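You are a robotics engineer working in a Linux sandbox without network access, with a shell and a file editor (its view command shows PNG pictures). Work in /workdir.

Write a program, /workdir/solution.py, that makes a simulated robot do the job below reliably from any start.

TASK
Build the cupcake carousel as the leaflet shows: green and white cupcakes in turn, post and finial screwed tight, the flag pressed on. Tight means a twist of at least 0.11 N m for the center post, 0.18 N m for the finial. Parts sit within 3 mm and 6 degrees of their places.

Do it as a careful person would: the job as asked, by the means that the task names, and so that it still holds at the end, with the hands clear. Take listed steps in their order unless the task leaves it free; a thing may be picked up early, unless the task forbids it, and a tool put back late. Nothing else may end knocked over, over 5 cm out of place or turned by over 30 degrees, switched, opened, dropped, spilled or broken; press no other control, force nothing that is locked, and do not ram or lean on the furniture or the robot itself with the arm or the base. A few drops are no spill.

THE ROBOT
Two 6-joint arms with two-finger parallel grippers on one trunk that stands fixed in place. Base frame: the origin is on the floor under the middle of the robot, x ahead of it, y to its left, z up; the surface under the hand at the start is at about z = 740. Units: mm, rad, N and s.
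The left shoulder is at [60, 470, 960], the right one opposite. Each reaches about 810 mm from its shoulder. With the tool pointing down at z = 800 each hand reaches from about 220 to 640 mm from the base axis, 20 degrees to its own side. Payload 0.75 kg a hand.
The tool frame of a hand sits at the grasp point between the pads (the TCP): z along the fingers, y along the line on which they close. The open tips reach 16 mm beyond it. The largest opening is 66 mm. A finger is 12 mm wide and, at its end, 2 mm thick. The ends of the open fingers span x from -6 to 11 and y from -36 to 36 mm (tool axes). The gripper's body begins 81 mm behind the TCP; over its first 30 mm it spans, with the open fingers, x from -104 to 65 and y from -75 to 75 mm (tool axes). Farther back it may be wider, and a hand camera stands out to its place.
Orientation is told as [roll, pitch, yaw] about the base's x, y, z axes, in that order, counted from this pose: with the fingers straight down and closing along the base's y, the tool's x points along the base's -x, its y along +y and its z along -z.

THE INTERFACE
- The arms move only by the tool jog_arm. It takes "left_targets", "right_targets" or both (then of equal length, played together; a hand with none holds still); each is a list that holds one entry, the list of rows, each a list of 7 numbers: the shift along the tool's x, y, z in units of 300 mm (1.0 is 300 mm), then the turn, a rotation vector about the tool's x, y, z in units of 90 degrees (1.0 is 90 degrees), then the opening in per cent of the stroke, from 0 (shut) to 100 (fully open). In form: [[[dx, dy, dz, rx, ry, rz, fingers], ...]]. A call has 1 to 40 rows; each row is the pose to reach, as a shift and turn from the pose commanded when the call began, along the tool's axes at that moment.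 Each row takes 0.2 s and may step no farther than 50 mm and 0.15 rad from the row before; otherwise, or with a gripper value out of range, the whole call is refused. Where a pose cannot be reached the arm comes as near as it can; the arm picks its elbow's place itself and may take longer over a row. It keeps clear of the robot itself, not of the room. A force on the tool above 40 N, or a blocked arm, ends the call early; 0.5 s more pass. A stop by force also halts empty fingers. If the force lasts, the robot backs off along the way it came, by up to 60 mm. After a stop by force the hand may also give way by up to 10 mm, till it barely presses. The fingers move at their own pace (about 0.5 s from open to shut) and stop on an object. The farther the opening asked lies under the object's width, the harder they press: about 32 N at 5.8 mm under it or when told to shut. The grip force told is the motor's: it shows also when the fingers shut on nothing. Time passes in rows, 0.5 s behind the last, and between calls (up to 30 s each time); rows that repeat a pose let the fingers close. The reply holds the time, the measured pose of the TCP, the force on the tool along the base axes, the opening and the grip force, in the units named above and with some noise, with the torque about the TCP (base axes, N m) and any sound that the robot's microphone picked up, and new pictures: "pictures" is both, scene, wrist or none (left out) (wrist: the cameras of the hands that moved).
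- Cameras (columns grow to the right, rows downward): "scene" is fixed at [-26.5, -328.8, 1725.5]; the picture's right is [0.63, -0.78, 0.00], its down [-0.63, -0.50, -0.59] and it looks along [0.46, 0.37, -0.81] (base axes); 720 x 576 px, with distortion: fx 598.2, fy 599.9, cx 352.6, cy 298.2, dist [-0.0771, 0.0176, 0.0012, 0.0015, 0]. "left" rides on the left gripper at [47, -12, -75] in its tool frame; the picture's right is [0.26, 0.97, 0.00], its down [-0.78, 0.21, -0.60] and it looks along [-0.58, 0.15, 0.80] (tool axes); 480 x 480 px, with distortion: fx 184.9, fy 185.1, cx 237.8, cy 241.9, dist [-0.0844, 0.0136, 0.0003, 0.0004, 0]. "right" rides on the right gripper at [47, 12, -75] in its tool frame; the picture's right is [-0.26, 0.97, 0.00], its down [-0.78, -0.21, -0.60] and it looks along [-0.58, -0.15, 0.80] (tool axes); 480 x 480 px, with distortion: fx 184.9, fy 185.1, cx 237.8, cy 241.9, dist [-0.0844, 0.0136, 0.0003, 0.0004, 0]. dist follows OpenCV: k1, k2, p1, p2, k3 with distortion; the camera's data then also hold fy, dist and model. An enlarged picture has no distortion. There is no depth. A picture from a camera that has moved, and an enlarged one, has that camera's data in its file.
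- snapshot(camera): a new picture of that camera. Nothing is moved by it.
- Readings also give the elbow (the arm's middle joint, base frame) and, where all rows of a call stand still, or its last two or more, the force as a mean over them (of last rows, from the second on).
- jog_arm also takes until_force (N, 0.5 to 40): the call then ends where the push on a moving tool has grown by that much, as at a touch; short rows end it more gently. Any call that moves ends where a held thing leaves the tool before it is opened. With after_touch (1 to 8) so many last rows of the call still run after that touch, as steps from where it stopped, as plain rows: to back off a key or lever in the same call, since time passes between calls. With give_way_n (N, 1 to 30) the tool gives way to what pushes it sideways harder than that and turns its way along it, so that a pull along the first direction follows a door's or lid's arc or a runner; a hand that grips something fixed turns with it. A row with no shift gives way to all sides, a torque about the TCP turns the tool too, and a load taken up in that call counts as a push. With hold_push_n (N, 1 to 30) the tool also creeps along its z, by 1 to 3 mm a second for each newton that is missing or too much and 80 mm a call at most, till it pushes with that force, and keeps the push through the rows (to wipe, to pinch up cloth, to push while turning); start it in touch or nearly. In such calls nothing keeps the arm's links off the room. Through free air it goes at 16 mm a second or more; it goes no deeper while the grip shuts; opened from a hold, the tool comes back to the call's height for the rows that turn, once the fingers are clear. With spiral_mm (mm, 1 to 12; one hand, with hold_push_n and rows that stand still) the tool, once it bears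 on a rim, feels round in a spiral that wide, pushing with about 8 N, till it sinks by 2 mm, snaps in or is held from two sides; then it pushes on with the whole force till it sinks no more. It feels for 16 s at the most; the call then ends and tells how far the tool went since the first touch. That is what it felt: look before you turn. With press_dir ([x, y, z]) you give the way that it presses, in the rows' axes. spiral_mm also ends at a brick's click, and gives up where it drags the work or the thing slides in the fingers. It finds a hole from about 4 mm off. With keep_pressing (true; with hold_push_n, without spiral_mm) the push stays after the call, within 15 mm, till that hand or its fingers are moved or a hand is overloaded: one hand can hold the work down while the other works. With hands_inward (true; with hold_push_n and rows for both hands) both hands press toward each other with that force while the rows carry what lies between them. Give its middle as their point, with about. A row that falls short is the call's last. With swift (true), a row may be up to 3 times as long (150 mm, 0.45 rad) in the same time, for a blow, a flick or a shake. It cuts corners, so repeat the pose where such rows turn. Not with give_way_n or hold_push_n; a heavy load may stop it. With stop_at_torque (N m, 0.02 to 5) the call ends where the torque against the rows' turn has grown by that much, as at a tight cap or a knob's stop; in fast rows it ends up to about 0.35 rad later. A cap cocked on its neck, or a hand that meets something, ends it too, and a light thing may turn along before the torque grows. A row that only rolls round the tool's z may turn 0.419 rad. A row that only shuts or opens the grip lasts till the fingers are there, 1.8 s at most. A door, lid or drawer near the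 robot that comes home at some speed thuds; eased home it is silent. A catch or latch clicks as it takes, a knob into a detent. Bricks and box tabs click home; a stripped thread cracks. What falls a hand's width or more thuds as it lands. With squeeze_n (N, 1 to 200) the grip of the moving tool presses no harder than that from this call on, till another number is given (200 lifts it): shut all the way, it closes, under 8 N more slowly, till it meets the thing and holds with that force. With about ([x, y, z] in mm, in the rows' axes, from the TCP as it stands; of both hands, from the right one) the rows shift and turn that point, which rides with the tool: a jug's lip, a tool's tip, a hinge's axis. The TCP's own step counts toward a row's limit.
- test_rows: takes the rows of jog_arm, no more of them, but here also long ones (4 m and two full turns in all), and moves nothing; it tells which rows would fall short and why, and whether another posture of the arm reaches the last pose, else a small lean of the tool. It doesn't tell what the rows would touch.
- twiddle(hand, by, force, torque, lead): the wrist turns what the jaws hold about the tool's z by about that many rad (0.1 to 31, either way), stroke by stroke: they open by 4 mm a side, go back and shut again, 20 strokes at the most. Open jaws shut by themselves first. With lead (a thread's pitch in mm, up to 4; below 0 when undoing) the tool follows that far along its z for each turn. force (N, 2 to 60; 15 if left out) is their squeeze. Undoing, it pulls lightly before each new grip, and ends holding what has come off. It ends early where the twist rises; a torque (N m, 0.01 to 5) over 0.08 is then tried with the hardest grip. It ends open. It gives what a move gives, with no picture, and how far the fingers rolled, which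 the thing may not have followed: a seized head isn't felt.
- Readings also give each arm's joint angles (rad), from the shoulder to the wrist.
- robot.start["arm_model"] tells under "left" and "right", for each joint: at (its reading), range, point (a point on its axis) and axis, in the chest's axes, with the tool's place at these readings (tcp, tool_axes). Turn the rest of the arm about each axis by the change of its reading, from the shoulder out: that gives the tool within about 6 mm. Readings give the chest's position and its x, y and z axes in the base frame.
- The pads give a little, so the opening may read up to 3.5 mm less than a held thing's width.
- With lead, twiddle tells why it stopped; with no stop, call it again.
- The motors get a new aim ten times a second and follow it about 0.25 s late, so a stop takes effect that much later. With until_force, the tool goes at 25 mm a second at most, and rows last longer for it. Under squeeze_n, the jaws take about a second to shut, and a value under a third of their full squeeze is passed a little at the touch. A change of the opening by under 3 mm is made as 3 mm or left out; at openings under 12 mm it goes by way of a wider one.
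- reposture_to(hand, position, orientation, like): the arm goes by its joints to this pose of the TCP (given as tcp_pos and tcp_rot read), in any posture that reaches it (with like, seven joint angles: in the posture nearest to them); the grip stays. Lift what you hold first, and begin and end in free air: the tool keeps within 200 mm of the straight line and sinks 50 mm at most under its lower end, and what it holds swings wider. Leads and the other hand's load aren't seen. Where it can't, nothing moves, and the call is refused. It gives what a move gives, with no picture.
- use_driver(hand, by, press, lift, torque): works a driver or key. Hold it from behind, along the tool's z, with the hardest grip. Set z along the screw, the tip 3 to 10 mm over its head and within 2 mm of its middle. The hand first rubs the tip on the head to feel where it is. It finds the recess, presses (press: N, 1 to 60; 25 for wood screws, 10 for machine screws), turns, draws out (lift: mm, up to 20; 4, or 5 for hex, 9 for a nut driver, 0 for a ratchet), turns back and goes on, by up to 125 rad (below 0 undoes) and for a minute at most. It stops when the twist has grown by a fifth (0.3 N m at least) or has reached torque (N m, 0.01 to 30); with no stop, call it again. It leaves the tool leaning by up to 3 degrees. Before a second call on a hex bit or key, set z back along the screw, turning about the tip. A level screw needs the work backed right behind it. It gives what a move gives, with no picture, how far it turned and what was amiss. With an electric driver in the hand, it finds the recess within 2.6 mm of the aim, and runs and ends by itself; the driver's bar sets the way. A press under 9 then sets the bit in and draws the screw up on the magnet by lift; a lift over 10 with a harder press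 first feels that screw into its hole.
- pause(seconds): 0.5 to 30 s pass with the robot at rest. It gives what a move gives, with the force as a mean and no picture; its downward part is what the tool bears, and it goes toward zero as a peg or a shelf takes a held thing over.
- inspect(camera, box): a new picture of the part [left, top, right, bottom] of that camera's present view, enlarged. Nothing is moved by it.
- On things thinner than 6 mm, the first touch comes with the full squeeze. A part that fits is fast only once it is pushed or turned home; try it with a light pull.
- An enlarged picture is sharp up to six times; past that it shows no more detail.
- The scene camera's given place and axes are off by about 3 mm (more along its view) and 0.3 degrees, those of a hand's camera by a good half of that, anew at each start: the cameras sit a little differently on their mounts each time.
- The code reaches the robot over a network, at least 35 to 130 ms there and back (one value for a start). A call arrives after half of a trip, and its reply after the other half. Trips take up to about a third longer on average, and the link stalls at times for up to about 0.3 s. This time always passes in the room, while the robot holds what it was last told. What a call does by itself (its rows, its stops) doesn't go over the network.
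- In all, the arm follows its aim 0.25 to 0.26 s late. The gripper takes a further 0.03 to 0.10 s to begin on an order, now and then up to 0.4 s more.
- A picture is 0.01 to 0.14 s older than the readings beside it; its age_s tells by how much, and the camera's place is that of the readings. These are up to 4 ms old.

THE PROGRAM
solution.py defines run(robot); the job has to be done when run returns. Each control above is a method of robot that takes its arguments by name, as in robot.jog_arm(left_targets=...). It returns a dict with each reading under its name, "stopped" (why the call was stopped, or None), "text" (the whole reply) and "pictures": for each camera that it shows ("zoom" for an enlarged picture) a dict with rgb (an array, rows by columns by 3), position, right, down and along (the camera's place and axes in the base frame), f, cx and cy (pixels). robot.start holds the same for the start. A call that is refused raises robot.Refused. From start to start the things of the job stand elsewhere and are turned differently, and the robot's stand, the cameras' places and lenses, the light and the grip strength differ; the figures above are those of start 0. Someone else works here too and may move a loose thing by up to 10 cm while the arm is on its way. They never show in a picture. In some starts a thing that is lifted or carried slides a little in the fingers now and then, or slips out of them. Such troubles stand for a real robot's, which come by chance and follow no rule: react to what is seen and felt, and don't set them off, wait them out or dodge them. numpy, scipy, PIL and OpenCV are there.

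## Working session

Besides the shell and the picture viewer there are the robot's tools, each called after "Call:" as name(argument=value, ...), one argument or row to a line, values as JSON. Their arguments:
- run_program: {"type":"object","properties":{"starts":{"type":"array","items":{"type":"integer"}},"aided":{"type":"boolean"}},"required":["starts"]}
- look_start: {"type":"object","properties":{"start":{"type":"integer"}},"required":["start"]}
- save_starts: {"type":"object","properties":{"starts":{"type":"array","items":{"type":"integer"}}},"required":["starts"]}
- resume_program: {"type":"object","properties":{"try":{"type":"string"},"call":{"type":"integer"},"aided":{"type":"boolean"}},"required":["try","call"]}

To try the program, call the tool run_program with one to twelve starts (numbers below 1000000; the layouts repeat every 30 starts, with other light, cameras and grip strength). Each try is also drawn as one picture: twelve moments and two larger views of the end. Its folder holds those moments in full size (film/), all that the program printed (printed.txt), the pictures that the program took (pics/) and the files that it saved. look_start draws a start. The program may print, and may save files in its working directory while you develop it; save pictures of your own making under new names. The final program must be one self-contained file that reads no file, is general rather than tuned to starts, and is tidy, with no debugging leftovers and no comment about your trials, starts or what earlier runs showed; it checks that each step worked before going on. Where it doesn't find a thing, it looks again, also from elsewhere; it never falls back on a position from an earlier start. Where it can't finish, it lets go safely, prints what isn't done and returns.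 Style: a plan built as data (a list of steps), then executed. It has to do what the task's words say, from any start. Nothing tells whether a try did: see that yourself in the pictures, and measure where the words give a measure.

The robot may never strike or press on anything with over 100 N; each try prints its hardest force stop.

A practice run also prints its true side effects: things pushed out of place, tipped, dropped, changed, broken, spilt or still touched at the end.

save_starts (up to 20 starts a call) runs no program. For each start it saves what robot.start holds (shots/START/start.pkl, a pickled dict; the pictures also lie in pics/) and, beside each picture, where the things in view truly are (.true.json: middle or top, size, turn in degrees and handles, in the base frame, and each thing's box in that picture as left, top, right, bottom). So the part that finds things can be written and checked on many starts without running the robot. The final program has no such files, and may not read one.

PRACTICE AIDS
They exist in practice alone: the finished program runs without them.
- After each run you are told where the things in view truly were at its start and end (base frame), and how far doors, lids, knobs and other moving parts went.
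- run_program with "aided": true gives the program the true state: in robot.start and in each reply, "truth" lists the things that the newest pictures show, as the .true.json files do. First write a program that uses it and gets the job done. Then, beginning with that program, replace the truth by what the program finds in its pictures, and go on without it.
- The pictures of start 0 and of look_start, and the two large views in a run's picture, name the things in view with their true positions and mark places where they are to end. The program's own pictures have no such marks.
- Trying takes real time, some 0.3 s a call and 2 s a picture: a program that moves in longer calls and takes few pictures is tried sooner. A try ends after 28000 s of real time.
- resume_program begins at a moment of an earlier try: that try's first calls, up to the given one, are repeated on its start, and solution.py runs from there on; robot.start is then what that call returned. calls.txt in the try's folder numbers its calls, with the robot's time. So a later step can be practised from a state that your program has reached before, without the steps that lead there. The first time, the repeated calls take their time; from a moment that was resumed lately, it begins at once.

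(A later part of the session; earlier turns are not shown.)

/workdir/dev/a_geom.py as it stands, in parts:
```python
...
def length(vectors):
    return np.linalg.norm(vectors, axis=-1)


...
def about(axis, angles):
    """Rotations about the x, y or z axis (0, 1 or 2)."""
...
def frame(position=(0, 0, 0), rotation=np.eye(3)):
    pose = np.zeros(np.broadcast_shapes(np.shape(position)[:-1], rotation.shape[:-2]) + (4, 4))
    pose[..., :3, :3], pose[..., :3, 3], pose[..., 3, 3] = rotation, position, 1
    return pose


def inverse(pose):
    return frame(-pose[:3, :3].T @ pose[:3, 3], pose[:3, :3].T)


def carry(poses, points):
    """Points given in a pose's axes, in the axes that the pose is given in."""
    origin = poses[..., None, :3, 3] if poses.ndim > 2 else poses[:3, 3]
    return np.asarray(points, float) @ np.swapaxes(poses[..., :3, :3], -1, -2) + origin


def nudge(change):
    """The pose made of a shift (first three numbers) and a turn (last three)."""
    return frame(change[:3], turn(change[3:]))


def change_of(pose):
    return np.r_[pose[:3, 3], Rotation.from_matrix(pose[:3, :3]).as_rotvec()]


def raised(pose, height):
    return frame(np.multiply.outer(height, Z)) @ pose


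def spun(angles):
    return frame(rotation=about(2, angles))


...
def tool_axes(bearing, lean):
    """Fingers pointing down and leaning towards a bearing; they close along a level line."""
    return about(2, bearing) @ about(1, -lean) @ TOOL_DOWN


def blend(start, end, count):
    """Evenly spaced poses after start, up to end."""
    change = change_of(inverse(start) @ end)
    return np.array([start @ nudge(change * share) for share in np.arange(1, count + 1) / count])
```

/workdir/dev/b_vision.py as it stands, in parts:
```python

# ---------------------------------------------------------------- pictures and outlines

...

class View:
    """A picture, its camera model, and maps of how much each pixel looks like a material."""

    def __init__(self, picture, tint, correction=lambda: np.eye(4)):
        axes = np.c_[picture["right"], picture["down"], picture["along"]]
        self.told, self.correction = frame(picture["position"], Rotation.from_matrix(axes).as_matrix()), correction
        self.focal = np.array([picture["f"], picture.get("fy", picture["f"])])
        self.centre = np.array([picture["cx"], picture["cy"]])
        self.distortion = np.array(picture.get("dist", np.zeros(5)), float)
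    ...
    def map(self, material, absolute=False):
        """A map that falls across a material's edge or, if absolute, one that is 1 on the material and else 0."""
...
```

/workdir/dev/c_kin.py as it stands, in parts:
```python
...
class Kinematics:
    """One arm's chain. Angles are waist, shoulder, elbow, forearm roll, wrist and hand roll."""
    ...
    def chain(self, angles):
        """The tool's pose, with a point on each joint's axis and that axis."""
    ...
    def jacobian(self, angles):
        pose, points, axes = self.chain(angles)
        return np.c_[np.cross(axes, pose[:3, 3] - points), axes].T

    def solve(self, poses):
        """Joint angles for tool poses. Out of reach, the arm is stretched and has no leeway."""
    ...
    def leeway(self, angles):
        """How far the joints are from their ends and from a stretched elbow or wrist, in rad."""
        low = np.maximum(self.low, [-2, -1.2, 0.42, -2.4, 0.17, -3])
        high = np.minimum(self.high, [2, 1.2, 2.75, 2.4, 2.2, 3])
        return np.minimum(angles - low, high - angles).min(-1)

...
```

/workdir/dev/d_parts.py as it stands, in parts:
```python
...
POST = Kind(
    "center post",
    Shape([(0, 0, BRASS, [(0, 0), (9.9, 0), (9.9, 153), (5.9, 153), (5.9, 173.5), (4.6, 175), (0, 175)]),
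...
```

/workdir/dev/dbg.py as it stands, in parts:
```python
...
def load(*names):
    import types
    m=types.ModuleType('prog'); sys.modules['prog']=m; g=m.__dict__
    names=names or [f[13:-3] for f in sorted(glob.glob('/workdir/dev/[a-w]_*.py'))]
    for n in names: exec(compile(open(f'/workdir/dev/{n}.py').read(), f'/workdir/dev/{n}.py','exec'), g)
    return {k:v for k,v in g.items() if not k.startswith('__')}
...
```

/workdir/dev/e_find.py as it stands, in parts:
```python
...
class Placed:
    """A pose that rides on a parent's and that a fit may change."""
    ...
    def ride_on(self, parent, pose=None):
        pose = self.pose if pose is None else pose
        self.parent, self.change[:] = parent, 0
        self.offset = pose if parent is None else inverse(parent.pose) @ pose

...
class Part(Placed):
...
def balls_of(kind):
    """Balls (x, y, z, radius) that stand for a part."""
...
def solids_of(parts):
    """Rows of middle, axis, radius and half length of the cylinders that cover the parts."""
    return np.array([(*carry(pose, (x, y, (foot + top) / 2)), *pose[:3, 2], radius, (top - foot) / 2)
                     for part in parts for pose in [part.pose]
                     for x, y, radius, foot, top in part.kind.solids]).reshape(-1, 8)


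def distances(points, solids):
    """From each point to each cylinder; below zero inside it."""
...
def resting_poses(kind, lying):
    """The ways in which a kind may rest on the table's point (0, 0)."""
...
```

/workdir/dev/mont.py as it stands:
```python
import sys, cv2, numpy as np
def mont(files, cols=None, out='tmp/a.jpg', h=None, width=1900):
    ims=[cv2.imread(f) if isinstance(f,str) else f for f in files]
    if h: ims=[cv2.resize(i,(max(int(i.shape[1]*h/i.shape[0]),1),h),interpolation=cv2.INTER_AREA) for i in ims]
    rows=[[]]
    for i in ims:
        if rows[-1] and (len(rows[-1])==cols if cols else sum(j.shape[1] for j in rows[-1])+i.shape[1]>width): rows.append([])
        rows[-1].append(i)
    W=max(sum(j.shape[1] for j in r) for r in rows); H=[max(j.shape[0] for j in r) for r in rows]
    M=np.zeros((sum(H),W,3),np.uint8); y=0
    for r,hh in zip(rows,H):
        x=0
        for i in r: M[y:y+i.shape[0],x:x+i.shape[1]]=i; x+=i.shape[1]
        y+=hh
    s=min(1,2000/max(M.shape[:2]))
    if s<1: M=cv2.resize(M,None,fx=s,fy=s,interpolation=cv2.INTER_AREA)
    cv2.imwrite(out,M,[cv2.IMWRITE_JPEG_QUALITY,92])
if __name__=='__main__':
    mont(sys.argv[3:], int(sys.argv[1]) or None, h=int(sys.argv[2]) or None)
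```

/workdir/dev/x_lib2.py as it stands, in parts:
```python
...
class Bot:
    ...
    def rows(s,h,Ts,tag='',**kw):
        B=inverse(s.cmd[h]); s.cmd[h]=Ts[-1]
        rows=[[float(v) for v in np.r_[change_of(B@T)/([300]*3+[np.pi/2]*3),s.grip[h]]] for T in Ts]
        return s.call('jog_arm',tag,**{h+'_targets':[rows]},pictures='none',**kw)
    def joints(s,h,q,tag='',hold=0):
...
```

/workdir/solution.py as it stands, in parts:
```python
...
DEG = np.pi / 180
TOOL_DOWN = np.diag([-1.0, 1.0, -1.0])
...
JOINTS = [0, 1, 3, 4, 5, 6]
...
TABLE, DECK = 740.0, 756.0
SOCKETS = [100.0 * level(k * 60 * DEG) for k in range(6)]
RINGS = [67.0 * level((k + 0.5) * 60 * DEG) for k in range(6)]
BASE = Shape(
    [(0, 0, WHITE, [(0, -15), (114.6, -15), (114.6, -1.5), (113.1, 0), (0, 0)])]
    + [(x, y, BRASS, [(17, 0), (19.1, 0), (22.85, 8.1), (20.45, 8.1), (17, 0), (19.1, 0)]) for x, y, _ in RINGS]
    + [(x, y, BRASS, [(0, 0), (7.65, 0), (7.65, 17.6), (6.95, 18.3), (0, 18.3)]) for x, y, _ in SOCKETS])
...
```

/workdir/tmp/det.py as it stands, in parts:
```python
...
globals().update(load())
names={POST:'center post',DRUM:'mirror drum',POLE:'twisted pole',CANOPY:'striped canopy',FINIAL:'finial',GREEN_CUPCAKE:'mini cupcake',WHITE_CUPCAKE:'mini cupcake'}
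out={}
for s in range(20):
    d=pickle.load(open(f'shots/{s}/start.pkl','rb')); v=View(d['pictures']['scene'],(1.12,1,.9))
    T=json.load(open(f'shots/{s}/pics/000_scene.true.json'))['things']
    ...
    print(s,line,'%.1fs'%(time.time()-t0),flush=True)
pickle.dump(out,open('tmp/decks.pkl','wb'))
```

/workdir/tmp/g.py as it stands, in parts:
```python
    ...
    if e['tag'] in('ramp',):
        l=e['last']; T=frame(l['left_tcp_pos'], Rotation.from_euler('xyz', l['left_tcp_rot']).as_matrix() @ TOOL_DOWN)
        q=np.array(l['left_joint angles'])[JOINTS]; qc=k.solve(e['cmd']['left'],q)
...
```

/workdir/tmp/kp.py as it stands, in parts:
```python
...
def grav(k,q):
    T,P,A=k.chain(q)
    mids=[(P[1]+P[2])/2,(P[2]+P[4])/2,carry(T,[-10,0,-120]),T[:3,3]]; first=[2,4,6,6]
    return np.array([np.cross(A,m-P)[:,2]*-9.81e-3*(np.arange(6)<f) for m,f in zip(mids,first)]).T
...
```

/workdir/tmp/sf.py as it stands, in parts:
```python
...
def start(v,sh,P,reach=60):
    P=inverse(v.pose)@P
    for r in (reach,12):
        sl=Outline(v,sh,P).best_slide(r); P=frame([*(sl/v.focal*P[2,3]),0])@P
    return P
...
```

```bash
cd /workdir && cat >> tmp/kp.py <<'E'
print('----')
for f in ['006_start4','006_start11','007_start12']:
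    L=pickle.load(open(f'runs/{f}/log.pkl','rb')); h='left'; k=Kinematics(L[0]['rep'],h); prev=None; n=0
    print(f)
    for e in L[1:]:
        if h not in e['cmd'] or e['name'] not in('jog_arm','reposture_to','pause'): continue
        l=e['last']; q=np.array(l[h+'_joint angles'])[JOINTS]; qc=k.solve(e['cmd'][h])
        J=k.jacobian(q); J[:3]/=1000
        tau=J.T@np.r_[l[h+'_wrist_force'],l[h+'_ft_torque']]
        if prev is not None and f!='006_start11' and n<(22 if f[2]=='6' else 26):
            n+=1
            res=q-qc-(grav(k,q)[:,:3]@[.8,.7,.8])*np.array([0,3,2.7,15,13,0])*1e-3
            print(e['name'][:3],e['tag'][:4],np.round((q-prev)*1e3).astype(int),np.round(res*1e3).astype(int),np.round(tau,2), np.round(k.jacobian(q)[:3]@res,1))
        prev=q
E
python3 tmp/kp.py | sed -n '/----/,$p'
```

```text
----
006_start4
jog base [1771  684 -595   24 -576   59] [  0 -19  19  -4  -8  -3] [-0.2   0.33  1.25 -0.12  0.88 -0.01] [-1.9  3.   4. ]
jog ramp [ 0  5 -2  7  4  2] [ -3 -17  14  -3  -9  -7] [ 0.21  0.14  1.01 -0.03  0.72 -0.08] [0.2 3.  5. ]
jog ramp [ 2  5 -3  6 12 10] [ -4 -15   8  -3  -3  -3] [-0.44  0.04  1.02 -0.24  0.77 -0.1 ] [0.9 3.2 5.7]
jog ramp [3 6 0 8 9 2] [ -4 -12   5  -1   0  -7] [ 0.22  0.46  1.36 -0.02  0.82 -0.04] [0.8 2.8 4.9]
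jog ramp [ 4  1  0  2  0 12] [ -3 -14   2  -5  -6  -1] [ 0.18  0.29  0.65 -0.01  0.38 -0.04] [2.2 1.7 7.6]
jog ramp [5 4 0 4 8 7] [ -1 -13  -1  -7  -4   0] [-0.23 -1.08 -0.57 -0.12 -0.01 -0.06] [1.9 0.8 8. ]
jog ramp [ 0  5  0  8 13  2] [ -4 -11  -4  -5   3  -4] [-0.41 -0.2   0.73 -0.2   0.6  -0.04] [2.4 2.1 7.4]
jog ramp [ 7  2  7 13  5 14] [ -3 -15  -3  -4  -4  -2] [-0.09 -0.52 -0.15 -0.09  0.04 -0.04] [2.7 0.8 9.7]
jog ramp [ 5 10  0  8 16 14] [ -4 -11  -9  -8   0   0] [ 0.1  -0.94 -0.75 -0.01 -0.21 -0.08] [4.1 1.1 9.3]
jog ramp [  0   0   2   0 -11  -9] [ 2 -5 -1  4  1  3] [-0.08  0.21  0.37 -0.01  0.23  0.02] [-1.2 -1.2  3.2]
jog ramp [ -3   0  -2 -10 -10 -14] [5 1 3 6 3 1] [-0.19  0.93  1.25 -0.01  0.59  0.07] [-3.5 -1.6 -1.7]
jog ramp [ -7   0  -5 -16 -11  -5] [4 7 4 2 4 8] [0.34 1.31 0.93 0.16 0.28 0.04] [-2.9 -0.6 -5.5]
jog ramp [ -5   0  -9 -14  -7 -16] [ 5 13  1  0  9  4] [-0.37  1.14  0.84 -0.06  0.27  0.04] [-3.1 -0.7 -8.1]
jog ramp [ -9  -1  -5  -5 -14 -17] [ 2 18  2  7  7 -1] [0.2  1.22 0.85 0.12 0.22 0.06] [ -2.5  -0.5 -11.2]
jog ramp [  0  -9  -5 -23 -14  -2] [ 8 15  3 -4  5  9] [ 0.41  1.27  0.7   0.15  0.05 -0.01] [-3.4 -1.9 -9.8]
jog ramp [-14  -5  -2   0 -14 -25] [ 0 16  7  8  2 -4] [-0.03  1.17  0.72  0.05  0.15  0.03] [ -1.9   0.2 -11.8]
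jog ramp [ -2  -6 -11 -19  -7  -3] [ 4 16  2  1  7  5] [0.06 1.5  0.74 0.07 0.08 0.04] [ -2.3  -0.9 -10.4]
jog ramp [ -7  -7  -1  -5 -15 -19] [ 3 15  7  8  4 -2] [0.24 1.92 1.35 0.15 0.4  0.07] [ -3.   -1.  -11.6]
jog ramp [ -3  -7  -6 -19 -11  -2] [ 6 14  7  1  5  8] [-0.16  1.55  1.14  0.06  0.36  0.06] [ -3.4  -1.5 -11.2]
jog ramp [ 0  0  0 12  0 -2] [ 0  8  1  1 -7 -6] [-0.28  0.29 -0.76 -0.12 -0.65 -0.01] [ 1.1 -0.9 -4. ]
jog ramp [ 0 -1  0 12 16 11] [-6  1 -5  1 -3 -7] [ 0.19 -0.44 -1.07  0.01 -0.7  -0.07] [3.5 1.5 1.9]
jog ramp [ 9  0  4  5 10 14] [-3 -5 -7 -6 -5 -5] [-0.07 -0.52 -1.04 -0.09 -0.64 -0.07] [3.5 0.7 6.3]
006_start11
007_start12
jog base [1766  686 -602   30 -567   59] [ -2 -19  14   0  -1  -5] [0.34 0.61 1.8  0.08 1.16 0.01] [-1.7  3.4  5.3]
pau paus [ 0  2 -2  0  0  0] [ -2 -17  12   0  -1  -5] [-0.02  0.51  1.72 -0.03  1.08 -0.03] [-1.4  3.   5. ]
pau paus [ 0  0 -2  0  0  0] [ -2 -17  10   0  -1  -5] [-0.03  0.76  1.8  -0.05  1.06 -0.02] [-1.   2.7  5.8]
pau paus [0 0 0 0 0 0] [ -2 -17  10   0  -1  -5] [0.14 0.32 1.47 0.02 0.94 0.01] [-1.   2.7  5.8]
jog rand [  6   0 -20 -12 -19  12] [-5 -7  5 -1 10 -4] [-0.05  0.46  1.14 -0.06  0.74 -0.05] [-0.2  4.3  1.1]
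pau paus [ 0  0  0  0 -3  2] [-5 -7  5 -1  7 -2] [-0.51 -0.21  0.46 -0.19  0.45 -0.06] [0.2 3.9 1.4]
pau paus [0 0 0 0 0 0] [-5 -7  5 -1  7 -2] [-0.18  0.77  1.32 -0.15  0.75 -0.07] [0.2 3.9 1.4]
pau paus [ 1  1 -2  0  0  0] [-4 -6  3 -1  7 -2] [-0.49  0.09  0.71 -0.2   0.52 -0.05] [0.1 3.2 1.7]
jog rand [ -8 -10   9  35  38   0] [ 5  9 -2  1 -3 -5] [-0.03 -0.33 -1.92 -0.04 -1.36 -0.07] [-0.8 -2.9 -3.5]
pau paus [ 0  0  0 -2  3  2] [ 5  9 -2 -1  0 -3] [-0.13 -0.05 -1.08 -0.06 -0.86 -0.09] [-0.9 -2.3 -3.8]
pau paus [ 0 -2  0  0  0  0] [ 5  7 -2 -1  0 -3] [ 0.38 -0.15 -1.23  0.12 -0.9  -0.04] [-1.  -2.3 -2.7]
pau paus [0 0 0 0 0 0] [ 5  7 -2 -1  0 -3] [ 0.1   0.44 -0.83  0.03 -0.8  -0.03] [-1.  -2.3 -2.7]
jog rand [  0   0 -11  10 -21  52] [ -2 -10   5   1   8 -11] [-0.19  0.49  1.61 -0.18  1.07 -0.06] [-1.5  2.7  3.1]
pau paus [ 0  0 -2  2 -3  2] [ -2 -10   3   3   5  -9] [-0.06  0.56  1.09 -0.1   0.67 -0.06] [-1.1  1.8  4.2]
pau paus [0 2 0 0 0 0] [-2 -8  3  3  5 -9] [ 0.14  0.65  1.37 -0.03  0.79 -0.04] [-1.   1.8  3.1]
pau paus [0 0 0 0 0 0] [-2 -8  3  3  5 -9] [-0.11  0.63  1.5  -0.08  0.93 -0.02] [-1.   1.8  3.1]
jog rand [-12  23   4 -54  23 -51] [  4 -12 -12   6   1   3] [ 0.19 -0.95 -0.7   0.11 -0.22  0.06] [-0.8 -4.  11.5]
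pau paus [ 0  1  0 -4  1  0] [  4 -11 -12   2   2   3] [-0.11 -1.01 -0.71  0.01 -0.21  0.04] [-0.4 -3.4 10.8]
pau paus [0 0 0 0 0 0] [  4 -11 -12   2   2   3] [-0.27 -0.54 -0.19 -0.02  0.01  0.04] [-0.4 -3.4 10.8]
pau paus [0 0 0 0 0 0] [  4 -11 -12   2   2   3] [ 0.45 -0.17 -0.25  0.17 -0.14  0.05] [-0.4 -3.4 10.8]
jog rand [  0   0  10  18 -38 -21] [ -6   0 -12  -5   6   2] [ 0.07 -0.82 -1.56  0.06 -0.83  0.03] [4.  2.2 3.9]
pau paus [ 0  0  0  2  0 -1] [ -6   0 -12  -3   6   1] [ 0.01 -0.11 -1.01  0.01 -0.65  0.03] [3.8 1.9 3.9]
pau paus [0 0 0 0 0 0] [ -6   0 -12  -3   6   1] [-0.25 -0.53 -1.15 -0.03 -0.65  0.05] [3.8 1.9 3.9]
pau paus [0 0 2 0 0 0] [ -6   0 -10  -3   6   1] [-0.41 -0.78 -1.39 -0.11 -0.75  0.  ] [3.4 2.2 3.1]
jog rand [  0   0   0 -14 -28 -47] [  4 -12  -1   7  -1   0] [ 0.27 -0.74 -0.34  0.12  0.05  0.05] [-2.4 -2.7  7.4]
pau paus [ 0  0  0 -2  0 -2] [  4 -12  -1   5  -1  -2] [ 0.37 -0.4   0.02  0.15  0.17  0.02] [-2.2 -2.5  7.4]
```

```bash
cd /workdir && cat > dev/f_arm.py <<'E'


# ---------------------------------------------------------------- an arm

class Trouble(Exception):
    """A step did not go as planned."""


GIVE = np.array([5.0, 3.0, 2.8, 15.0, 13.0, 15.0]) / 1000  # rad for each N m on a joint
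FRICTION = np.array([3.5, 12.0, 6.5, 3.5, 3.5, 5.0]) / 1000  # rad by which a moving joint trails its aim


class Arm:
    """Drives one arm along joint paths, making up for its sag, its friction and the errors of its readings."""

    def __init__(self, robot, side):
        self.robot, self.side, self.chain = robot, side, Kinematics(robot.start, side)
        self.errors, self.trim = np.zeros(18), Placed()
        self.grip, self.load, self.opening = Placed(parent=self), None, FULL_GAP
        self.drift, self.tint = np.zeros(6), DAYLIGHT
        self.read(robot.start)
        self.aim = self.angles
        self.mount = inverse(self.chain.pose(self.angles)) @ View(robot.start["pictures"][side], self.tint).told

    def read(self, reply):
        self.reply, self.gap = reply, reply[self.side + "_finger_gap"]
        axes = Rotation.from_euler("xyz", reply[self.side + "_tcp_rot"]).as_matrix() @ TOOL_DOWN
        self.angles = self.chain.solve(frame(reply[self.side + "_tcp_pos"], axes))

    def footing(self):
        return frame(self.chain.shoulder) @ nudge(self.errors[12:]) @ frame(-self.chain.shoulder)

    def pose_at(self, angles):
        return self.footing() @ self.chain.pose(angles + self.errors[:6]) @ self.trim.pose

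    @property
    def pose(self):
        return self.pose_at(self.angles)

    def solve(self, poses):
        return self.chain.solve(inverse(self.footing()) @ poses @ inverse(self.trim.pose)) - self.errors[:6]

    def balls(self, angles, gap=None, loaded=True):
        load = np.zeros((0, 4))
        if self.load and loaded:
            load = balls_of(self.load.kind)
            load[:, :3] = carry(inverse(self.pose) @ self.load.pose, load[:, :3])
        middles, radii = self.chain.balls(angles + self.errors[:6], self.gap if gap is None else gap, load)
        return carry(self.footing(), middles), radii

    def view(self, picture):
        """A picture just taken by this hand's camera."""
        angles, told = self.angles, inverse(self.chain.pose(self.angles) @ self.mount)
        return View(picture, self.tint, lambda: self.pose_at(angles) @ self.mount @ nudge(self.errors[6:12]) @ told)

    def sag(self, angles, push=0.0):
        """How far the joints give way to the weights, and to pressing down with so many N."""
        poses, points, axes = self.chain.chain(angles)
        tip = poses[..., :3, 3]
        weights = [(7.8, points[..., 1:3, :].mean(-2), 2), (6.9, points[..., 3:5, :].mean(-2), 4),
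                   (7.8, carry(poses, [(-10, 0, -120)])[..., 0, :], 6),
                   ((self.load.kind.weight if self.load else 0) - push, tip, 6)]
        torques = sum(np.cross(axes, place[..., None, :] - points)[..., 2] * -weight / 1000 * (np.arange(6) < joints)
                      for weight, place, joints in weights)
        return GIVE * torques + self.drift

    def settle_aim(self):
        """Gives the arm a known aim where it stands."""
        self.aim = self.angles - self.sag(self.angles)
        pose = self.chain.pose(self.aim)
        turns = Rotation.from_matrix(pose[:3, :3] @ TOOL_DOWN).as_euler("xyz")
        self.read(self.robot.reposture_to(hand=self.side, position=pose[:3, 3].tolist(), orientation=turns.tolist(),
                                          like=np.insert(self.aim, 2, 0).tolist()))

    def send(self, aims, **options):
        """Plays joint aims as rows, in as many calls as they need."""
        aims, rows = list(aims), []
        while aims:
            back, last = inverse(self.chain.pose(self.aim)), self.aim
            while aims and len(rows) < 40:
                step = change_of(inverse(self.chain.pose(last)) @ self.chain.pose(aims[0]))
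                if length(step[:3]) > 46 or length(step[3:]) > 0.14:
                    aims.insert(0, (last + aims[0]) / 2)
                    continue
                last = aims.pop(0)
                row = change_of(back @ self.chain.pose(last)) / np.repeat([300, np.pi / 2], 3)
                rows.append([*row.tolist(), float(np.clip(100 * self.opening / FULL_GAP, 0, 100))])
            self.aim = last
            self.read(self.robot.jog_arm(**{self.side + "_targets": [rows]}, **options))
            rows = []
            if self.reply["stopped"]:
                reason = self.reply["stopped"]
                self.settle_aim()
                raise Trouble(f"the {self.side} arm was stopped: {reason}")

    def follow(self, path, push=0.0, rest=0, **options):
        """Goes through joint angles, one a row, aiming ahead of each joint by its friction."""
        lead = self.aim + self.sag(self.angles, self.push) - self.angles
        aims, last, self.push = [], self.angles, push
        for angles, sag in zip(path, self.sag(np.array(path), push)):
            lead = np.clip(lead + 2.5 * (angles - last), np.minimum(-FRICTION, np.maximum(lead, -2 * FRICTION)),
                           np.maximum(FRICTION, np.minimum(lead, 2 * FRICTION)))
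            aims.append(angles - sag + lead)
            last = angles
        self.send(aims + aims[-1:] * rest, **options)

    def paced(self, corners, speed):
        """Rows along straight lines in joint space that start and end gently; speed is in mm a second."""
        corners = np.array(corners)
        dense = np.vstack([corners[:1]] + [np.linspace(a, b, 9)[1:] for a, b in zip(corners, corners[1:])])
        poses = self.chain.pose(dense)
        spans = np.maximum(length(np.diff(poses[:, :3, 3], axis=0)), 280 * length(np.diff(poses[:, :3, :3], axis=0)
                                                                                   .reshape(-1, 9)) / np.sqrt(2))
        way = np.r_[0, np.cumsum(np.maximum(spans, 200 * np.abs(np.diff(dense, axis=0)).max(1)) + 1e-6)]
        count = int(way[-1] / (0.2 * speed)) + 2
        steps = np.minimum(np.minimum(np.arange(count) + 1, 0.5 * (count - np.arange(count))), 2)
        return np.array([np.interp(way[-1] * np.cumsum(steps) / steps.sum(), way, joint) for joint in dense.T]).T

    def line_to(self, pose, speed=60.0, **options):
        self.follow(self.paced([self.angles, *self.solve(blend(self.pose, pose, 4))], speed), **options)

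    def home_in(self, pose, point=np.zeros(3), within=0.7, tries=5):
        """Corrects the arm till a point (tool axes) is where this pose puts it. Returns what is left, in mm."""
        for attempt in range(tries + 1):
            miss = length(carry(self.pose, point) - carry(pose, point))
            if attempt == tries or (miss < within and length(change_of(inverse(self.pose) @ pose)[3:]) < 0.015 * within):
                return miss
            self.follow([self.solve(pose)])
E
cat > dev/g_plan.py <<'E'


# ---------------------------------------------------------------- planning

BEARINGS = np.arange(36) * 10 * DEG
LEANS = np.array([-45, -30, -15, 0, 12, 24, 34, 42, 50, 57, 64, 72, 80]) * DEG
BACK_OFF = frame(-Z * np.array([0, 20, 45])[:, None])


class Room:
    """Knows what stands where, and finds grips and ways that keep clear of it."""

    def __init__(self, arms):
        self.arms, self.parts, self.fixtures, self.back_wall = arms, [], np.zeros((0, 8)), 700.0

    def clearance(self, arm, angles, gap=None, loaded=True, without=(), other_arm=True):
        """The least room around an arm at each of these joint angles, up to 40 mm."""
        middles, radii = arm.balls(angles, gap, loaded)
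        x, y, z = np.moveaxis(middles, -1, 0)
        room = np.minimum(np.minimum(z - TABLE, 830 - np.abs(y)), self.back_wall + 0.25 * (z - TABLE) - x) - radii
        solids = [self.fixtures, solids_of(p for p in self.parts if p is not arm.load and p not in without)]
        for other in self.arms:
            solids.append([(*other.chain.shoulder - 160 * Z, *Z, 95, 200)])
            if other is not arm and other_arm:
                solids.append([(*middle, *Z, size + 15, size + 15) for middle, size in zip(*other.balls(other.angles))
                               if size > 16])
        solids, points = np.vstack(solids), middles.reshape(-1, 3)
        reach = (np.hypot(solids[:, 6:7] * np.sqrt(np.maximum(1 - solids[:, 3:6] ** 2, 0)), 0)
                 + solids[:, 7:8] * np.abs(solids[:, 3:6]) + 80)
        near = ((solids[:, :3] + reach > points.min(0)) & (solids[:, :3] - reach < points.max(0))).all(1)
        for block in np.array_split(solids[near], near.sum() * len(points) // 300000 + 1):
            if len(block):
                room = np.minimum(room, distances(np.float32(middles), np.float32(block)).min(-1) - radii)
        return np.minimum(room.min(-1), 40)

    def ease(self, arm, poses, gap, without=()):
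        """How comfortably the empty hand reaches all poses along the last axis: 1 is well, below 0 not at all."""
        angles = arm.solve(poses)
        ease = np.minimum(arm.chain.leeway(angles).min(-1) / 0.25, 1)
        ease[np.abs(np.diff(angles, axis=-2)).max((-1, -2), initial=0) > 0.6] = -1
        able = ease > 0
        if able.any():
            room = self.clearance(arm, angles[able], gap, False, without, other_arm=False).min(-1)
            ease[able] = np.minimum(ease[able], np.interp(room, [-20, 0, 2.5, 5, 20], [-1, 0, 0.35, 0.6, 1]))
        return ease

    def grips(self, kind):
        """Tool poses in a part's axes, by height and lean and then by bearing."""
        grips = np.array([frame(Z * height, tool_axes(0.0, lean)) for height in kind.holds for lean in LEANS])
        return spun(BEARINGS) @ grips[:, None]

    def ease_of_taking(self, arm, part, pose, grips):
        tools = (pose @ grips)[..., None, :, :]
        lifted = raised(tools, 30.0)
        stand_in, self.parts = self.parts, [p for p in self.parts if p is not part] + [Part(part.kind, pose)]
        ease = self.ease(arm, np.concatenate([lifted, tools @ BACK_OFF], -3), part.kind.width + 2 * FINGER_ROOM)
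        self.parts = stand_in
        return ease

    def ease_of_placing(self, arm, part, seat, tools):
        tools = tools[..., None, :, :]
        above = raised(tools, np.linspace(seat.depth + 12, 0, 2 + int(seat.depth / 40))[:-1])
        return self.ease(arm, np.concatenate([above, tools @ BACK_OFF], -3), part.kind.width + 10, [part])

    def best_carry(self, arm, part, pose, seat):
        """The easiest grip with which an arm takes a part from a pose to a seat: ease, grip, tool pose at the seat."""
        grips = self.grips(part.kind)
        taking = self.ease_of_taking(arm, part, pose, grips)
        placing = self.ease_of_placing(arm, part, seat, seat.pose @ grips)
        step = max(1, round(seat.period / BEARINGS[1]))
        pairs = np.array([np.roll(placing, -shift, 1) for shift in range(0, len(BEARINGS), step)])
        leans = np.tile(LEANS, len(part.kind.holds))[:, None]
        ease = np.minimum(taking, pairs.max(0))
        worth = ease + 0.1 * (taking + pairs.max(0)) - 0.12 * np.abs(leans - 15 * DEG)
        worth -= 0.05 * np.repeat(np.arange(len(part.kind.holds)), len(LEANS))[:, None]
        row, column = np.unravel_index(worth.argmax(), worth.shape)
        there = (column + step * pairs[:, row, column].argmax()) % len(BEARINGS)
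        return ease[row, column], grips[row, column], seat.pose @ grips[row, there]


FINGER_ROOM = 9.0


class Seat(Placed):
    """Where a part belongs, how deep it sinks into that place, and the turn that maps the place on itself."""

    def __init__(self, offset, parent, depth, period=0.0):
        super().__init__(offset, parent)
        self.depth, self.period = depth, period
E
sed -i 's/^class View:/DAYLIGHT = np.array([1.12, 1.0, 0.9])\n\n\nclass View:/' dev/b_vision.py
cat > tmp/reach.py <<'E'
import sys; sys.path.insert(0,'dev')
from dbg import *
globals().update(load())
decks=pickle.load(open('tmp/decks.pkl','rb'))
for s,p in ((0,(450,150)),(11,(450,100)),(19,(495,0)),(10,(495,160))): decks[s]=frame([*p,756],about(2,30*DEG))
class R: pass
def scene(s):
    r=R(); r.start=pickle.load(open(f'shots/{s}/start.pkl','rb')); T={}
    for c in('scene','left','right'):
        for t in json.load(open(f'shots/{s}/pics/000_{c}.true.json'))['things']: T[t['name'],tuple(t['centre'])]=t
    arms=[Arm(r,'left'),Arm(r,'right')]; room=Room(arms); base=Part(BASE,decks[s]); room.parts=[base]
    K={'center post':POST,'mirror drum':DRUM,'twisted pole':POLE,'striped canopy':CANOPY,'finial':FINIAL,'mini cupcake':GREEN_CUPCAKE}
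    rng=np.random.default_rng(s); fx=[]
    for t in T.values():
        k=K.get(t['name'])
        if k is None: continue
        P=frame([*t['centre'][:2],k.stand],about(2,t['yaw']*DEG))
        if k is FINIAL: P=frame([*t['centre'][:2],0])@resting_poses(k,True)[rng.integers(12)]
        room.parts.append(Part(k,P))
        if k is POLE: fx.append((*t['centre'][:2],750,*Z,24,10))
        if k is POST:
            room.parts.append(Part(FLAG,P@frame([140,0,0],about(2,np.pi/2))))
            fx+=[(*carry(P,[x,0,-5]),*Z,30,5) for x in range(0,141,35)]
    room.fixtures=np.array(fx); room.back_wall=max(base.pose[0,3]+200,max(p.pose[0,3] for p in room.parts)+28)
    return room,arms,base
def lean_of(g): return np.arctan2(np.hypot(g[0,2],g[1,2]),-g[2,2])/DEG*np.sign(-g[2,0])
if __name__=='__main__':
  for s in map(int,sys.argv[1:]):
    room,arms,base=scene(s); t0=time.time(); out=''
    def do(kind,seats):
        global out
        out+='\n  '+kind.name[:6]
        seats=sorted(seats,key=lambda st:-length(st.pose[:3,3]-arms[0].chain.shoulder))
        for st in seats:
            ps=sorted([p for p in room.parts if p.kind is kind and not p.done],key=lambda p:length(p.pose[:3,3]-arms[0].chain.shoulder))
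            if not ps: continue
            best=None
            for p in ps[:(2 if kind is POLE else 6)]+ps[-1:]:
                for a in arms:
                    e,g,T=room.best_carry(a,p,p.pose,st)
                    if best is None or e>best[0]+.05: best=(e,a,p,g)
                if best[0]>.5: break
            e,a,p,g=best
            out+=' %s%.2f/%.0f'%(a.side[0],e,lean_of(g))
            if e<.3:
                out+='[place '+' '.join('%.2f'%room.ease_of_placing(a,p,st,st.pose@room.grips(kind)).max() for a in arms)+' take '+' '.join('%.2f'%room.ease_of_taking(a,p,p.pose,room.grips(kind)).max() for a in arms)+']'
            p.ride_on(None,st.pose); p.done=True
    do(POST,[Seat(frame(),base,10)]); do(DRUM,[Seat(frame(),base,183)])
    do(GREEN_CUPCAKE,[Seat(frame(r),base,9) for r in RINGS]); do(POLE,[Seat(frame(r+3*Z),base,16) for r in SOCKETS])
    do(CANOPY,[Seat(frame(107*Z),base,31,60*DEG)]); do(FINIAL,[Seat(frame(175*Z),base,9)]); do(FLAG,[Seat(frame(202*Z),base,10)])
    print(s,base.pose[:2,3].round(),'%.0fs'%(time.time()-t0),out.replace('\n  ',' | '),flush=True)
E
(timeout 550 python3 tmp/reach.py 0 1 2 3 4 5 6 7 8 9 > tmp/r1.txt 2>&1 &) ; OMP_NUM_THREADS=1 timeout 550 python3 tmp/reach.py 10 11 12 13 14 15 16 17 18 19 > tmp/r2.txt 2>&1; sleep 5; cat tmp/r1.txt tmp/r2.txt
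```

```text
0 [450. 150.] 8s  | center l0.71/12 | drum r0.62/64 | green  l0.55/57 l0.62/-45 l0.62/-45 l0.62/-45 l0.62/-45 l0.62/-45 | pole l0.70/12 l0.70/12 l0.70/12 l0.70/12 l0.70/12 l0.70/12 | canopy r0.38/64 | finial l-0.00/80[place 0.52 0.52 take -0.00 -0.01] | flag l-0.01/57[place 0.60 0.60 take -0.01 0.18]
1 [490.   3.] 7s  | center l0.71/50 | drum r0.68/34 | green  r0.16/57[place -0.02 0.62 take 0.71 0.16] l-0.00/57[place -0.00 -0.01 take 0.71 -0.90] l0.62/-45 l0.51/12 l0.62/-45 l-0.03/50[place 0.62 -0.02 take -0.01 -0.90] | pole l-0.03/57[place -0.03 1.00 take 0.70 -0.90] l0.60/64 l0.70/34 l0.70/24 l0.70/12 l0.70/12 | canopy r0.53/-45 | finial r-0.01/-30[place 0.52 0.52 take -0.00 -0.00] | flag r0.18/-45[place 0.60 0.60 take -0.90 0.18]
2 [442.  63.] 8s  | center l0.71/42 | drum r0.68/42 | green  l-0.06/24[place -0.05 0.62 take 0.71 -0.90] l0.55/57 l0.62/-45 l0.62/-45 l-0.02/24[place 0.62 0.62 take -0.00 -0.90] l-0.04/50[place 0.62 -0.04 take -0.00 -0.03] | pole l0.70/24 l0.70/24 l0.70/12 l0.70/12 l0.70/12 l0.70/12 | canopy r0.53/-45 | finial l-0.03/80[place 0.52 0.52 take -0.03 -0.00] | flag r0.18/-45[place 0.60 0.60 take -0.90 0.18]
3 [447.  86.] 7s  | center l0.71/24 | drum r0.68/42 | green  r0.62/-45 l0.62/-45 l0.62/-45 l0.62/-45 l0.55/-30 l0.43/24 | pole l0.64/24 l0.70/24 l0.70/12 l0.70/12 l0.70/12 l0.70/12 | canopy r0.53/-45 | finial r-0.01/42[place 0.52 0.52 take -0.90 -0.01] | flag r0.18/-45[place 0.60 0.60 take -0.33 0.18]
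4 [491.  54.] 7s  | center l0.71/42 | drum r0.68/42 | green  r0.62/-45 l0.37/50 l0.62/-45 l0.62/-45 l0.51/12 l0.48/50 | pole l0.03/64[place 0.03 1.00 take 0.70 -0.90] l0.70/42 l0.70/24 l0.70/12 l0.70/12 l0.70/12 | canopy r0.53/-45 | finial r-0.03/34[place 0.52 0.52 take -0.90 -0.03] | flag r0.18/-45[place 0.60 0.60 take -0.90 0.18]
5 [491. 105.] 7s  | center l0.71/24 | drum r0.68/57 | green  l-0.03/34[place -0.00 0.60 take 0.71 -0.73] l0.55/57 l0.62/-45 l0.62/-45 l0.62/-45 l-0.02/64[place 0.62 -0.11 take -0.02 -0.90] | pole l0.62/-30 l0.70/24 l0.70/12 l0.70/12 l0.70/12 l0.70/12 | canopy r0.38/64 | finial l-0.03/50[place 0.52 0.52 take -0.03 -0.01] | flag r-0.01/57[place 0.60 0.60 take -0.90 0.18]
6 [500.  50.] 7s  | center l0.71/34 | drum r0.68/50 | green  r0.62/-45 l0.26/50[place 0.26 -0.00 take 0.71 -0.90] l0.62/-45 l0.62/-45 l0.62/-45 l0.62/-45 | pole l-0.02/34[place -0.01 0.99 take 0.70 -0.90] l0.70/42 l0.70/24 l0.70/12 l0.70/12 l0.70/12 | canopy r0.53/-45 | finial r-0.01/50[place 0.52 0.52 take -0.90 -0.01] | flag r0.18/-45[place 0.60 0.60 take -0.90 0.18]
7 [494. 154.] 9s  | center l0.71/12 | drum r0.15/72[place 0.87 0.15 take -0.90 0.68] | green  l0.47/50 l0.43/24 l0.62/-45 l0.62/-45 l0.62/-45 l0.43/24 | pole l0.70/24 l0.70/12 l0.70/12 l0.70/12 l0.70/12 l0.70/12 | canopy r0.38/64 | finial l-0.06/80[place 0.52 0.52 take -0.06 -0.00] | flag l-0.03/34[place 0.60 0.60 take -0.02 0.18]
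8 [492.  50.] 6s  | center l0.71/50 | drum r0.68/42 | green  l-0.04/34[place -0.04 0.62 take 0.71 -0.90] l0.34/50 l0.62/-45 l0.62/-45 l0.62/-45 l0.62/-45 | pole l-0.00/57[place -0.00 1.00 take 0.70 -0.90] l0.70/42 l0.70/24 l0.70/24 l0.70/34 l0.70/34 | canopy r0.53/-45 | finial r-0.03/34[place 0.52 0.52 take -0.90 -0.01] | flag r0.18/-45[place 0.60 0.60 take -0.90 0.18]
9 [492. 103.] 8s  | center l0.71/24 | drum r0.68/57 | green  l-0.05/12[place -0.00 0.62 take 0.71 -0.90] l0.55/57 l0.62/-45 l0.62/-45 l0.62/-45 l0.62/-45 | pole l0.62/-30 l0.70/24 l0.70/24 l0.70/24 l0.70/24 l0.70/12 | canopy r0.38/64 | finial l-0.00/12[place 0.52 0.52 take -0.00 -0.01] | flag r-0.03/64[place 0.60 0.60 take -0.26 0.18]
10 [495. 160.] 10s  | center l0.71/12 | drum r-0.01/72[place 0.87 -0.01 take -0.90 0.68] | green  l0.47/50 l0.43/24 l0.62/-45 l0.62/-45 l0.10/34[place 0.62 0.01 take 0.10 -0.90] l-0.01/24[place 0.62 -0.90 take -0.01 -0.90] | pole l0.63/24 l0.70/12 l0.70/12 l0.70/12 l0.70/12 l0.70/12 | canopy r0.14/64[place 0.88 0.14 take -0.90 0.53] | finial l-0.02/64[place 0.52 0.52 take -0.02 -0.00] | flag r-0.01/72[place 0.60 0.60 take -0.22 0.18]
11 [450. 100.] 8s  | center l0.71/24 | drum r0.68/50 | green  r0.62/-45 l0.55/57 l0.62/-45 l0.62/-45 l0.26/34[place 0.62 0.62 take 0.26 -0.90] l-0.05/42[place 0.62 -0.01 take -0.01 -0.90] | pole l0.70/24 l0.70/12 l0.70/12 l0.70/12 l0.70/12 l0.70/12 | canopy r0.53/-45 | finial r-0.01/50[place 0.52 0.52 take -0.77 -0.00] | flag r0.18/-45[place 0.60 0.60 take -0.14 0.18]
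12 [494.  62.] 7s  | center l0.71/24 | drum r0.68/50 | green  r0.62/-45 l0.38/50 l0.62/-45 l0.62/-45 l0.62/-45 l0.55/-30 | pole l0.09/64[place 0.12 0.97 take 0.70 -0.90] l0.70/42 l0.70/24 l0.70/12 l0.70/12 l0.70/12 | canopy r0.53/-45 | finial r-0.01/42[place 0.52 0.52 take -0.90 -0.00] | flag r0.18/-45[place 0.60 0.60 take -0.90 0.18]
13 [452.  49.] 8s  | center l0.71/42 | drum r0.68/42 | green  r0.62/-45 l0.44/42 l0.62/-45 l0.51/12 l0.08/12[place 0.62 0.62 take 0.23 -0.90] l-0.04/12[place 0.62 -0.03 take -0.04 -0.90] | pole l0.62/-30 l0.70/34 l0.70/12 l0.70/12 l0.70/12 l0.70/12 | canopy r0.53/-45 | finial r-0.03/24[place 0.52 0.52 take -0.90 -0.03] | flag r0.18/-45[place 0.60 0.60 take -0.90 0.18]
14 [497.  62.] 8s  | center l0.71/34 | drum r0.68/50 | green  l-0.01/24[place -0.00 0.62 take 0.71 -0.90] l0.38/50 l0.62/-45 l0.62/-45 l-0.03/42[place 0.62 0.62 take -0.01 -0.90] l-0.02/42[place 0.62 -0.01 take -0.01 -0.90] | pole l0.05/64[place 0.05 0.90 take 0.70 -0.90] l0.70/42 l0.70/24 l0.70/12 l0.70/12 l0.70/12 | canopy r0.53/-45 | finial l-0.01/34[place 0.52 0.52 take -0.01 -0.01] | flag r0.18/-45[place 0.60 0.60 take -0.90 0.18]
15 [448.   4.] 7s  | center r0.71/12 | drum r0.68/34 | green  r0.62/-45 l0.52/57 l0.62/-45 l0.62/-45 r0.47/50 l0.42/34 | pole l0.33/64 l0.70/42 l0.70/24 l0.70/12 l0.70/12 l0.70/12 | canopy r0.53/-45 | finial r-0.00/-30[place 0.52 0.52 take -0.90 -0.00] | flag r0.18/-45[place 0.60 0.60 take -0.90 0.18]
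16 [447. 100.] 8s  | center l0.71/24 | drum r0.68/50 | green  l0.18/42[place 0.18 0.62 take 0.71 -0.90] l0.62/-45 l0.62/-45 l0.62/-45 l0.62/-45 l0.62/-45 | pole l0.70/24 l0.70/12 l0.70/12 l0.70/12 l0.70/12 l0.70/12 | canopy r0.53/-45 | finial l-0.02/12[place 0.52 0.52 take -0.02 -0.00] | flag r0.18/-45[place 0.60 0.60 take -0.85 0.18]
17 [454.  94.] 8s  | center l0.71/12 | drum r0.68/50 | green  l-0.01/12[place -0.00 0.62 take 0.71 -0.90] l0.55/57 l0.62/-45 l0.62/-45 l0.51/12 l0.12/24[place 0.62 -0.01 take 0.12 -0.90] | pole l0.70/24 l0.70/12 l0.70/12 l0.70/12 l0.70/12 l0.70/12 | canopy r0.53/-45 | finial r-0.02/72[place 0.52 0.52 take -0.90 -0.02] | flag r0.18/-45[place 0.60 0.60 take -0.15 0.18]
18 [550. -52.] 6s  | center r0.71/24 | drum r0.68/34 | green  r0.62/-45 r-0.14/50[place -0.62 -0.01 take 0.71 -0.07] l-0.00/57[place -0.00 0.62 take 0.71 -0.90] l0.54/57 l0.62/-45 l0.62/-45 | pole l-0.90/42[place -0.90 1.00 take 0.41 -0.90] l-0.70/80[place -0.70 1.00 take 0.70 -0.90] l0.49/57 l0.70/42 l0.69/34 l0.70/34 | canopy r0.53/-45 | finial r-0.06/24[place 0.52 0.52 take -0.90 -0.00] | flag r0.18/-45[place 0.60 0.60 take -0.90 0.18]
19 [495.   0.] 7s  | center l0.71/42 | drum r0.68/34 | green  l-0.01/34[place -0.00 0.62 take 0.71 -0.90] l-0.00/57[place -0.00 -0.04 take 0.71 -0.90] l0.62/-45 l0.62/-45 l0.10/42[place 0.62 0.62 take 0.10 -0.90] l-0.01/50[place 0.62 -0.01 take -0.00 -0.90] | pole l-0.08/57[place -0.08 1.00 take 0.70 -0.90] l0.58/64 l0.70/34 l0.70/24 l0.70/12 l0.70/12 | canopy r0.53/-45 | finial r-0.06/24[place 0.52 0.52 take -0.90 -0.01] | flag r0.18/-45[place 0.60 0.60 take -0.90 0.18]
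```

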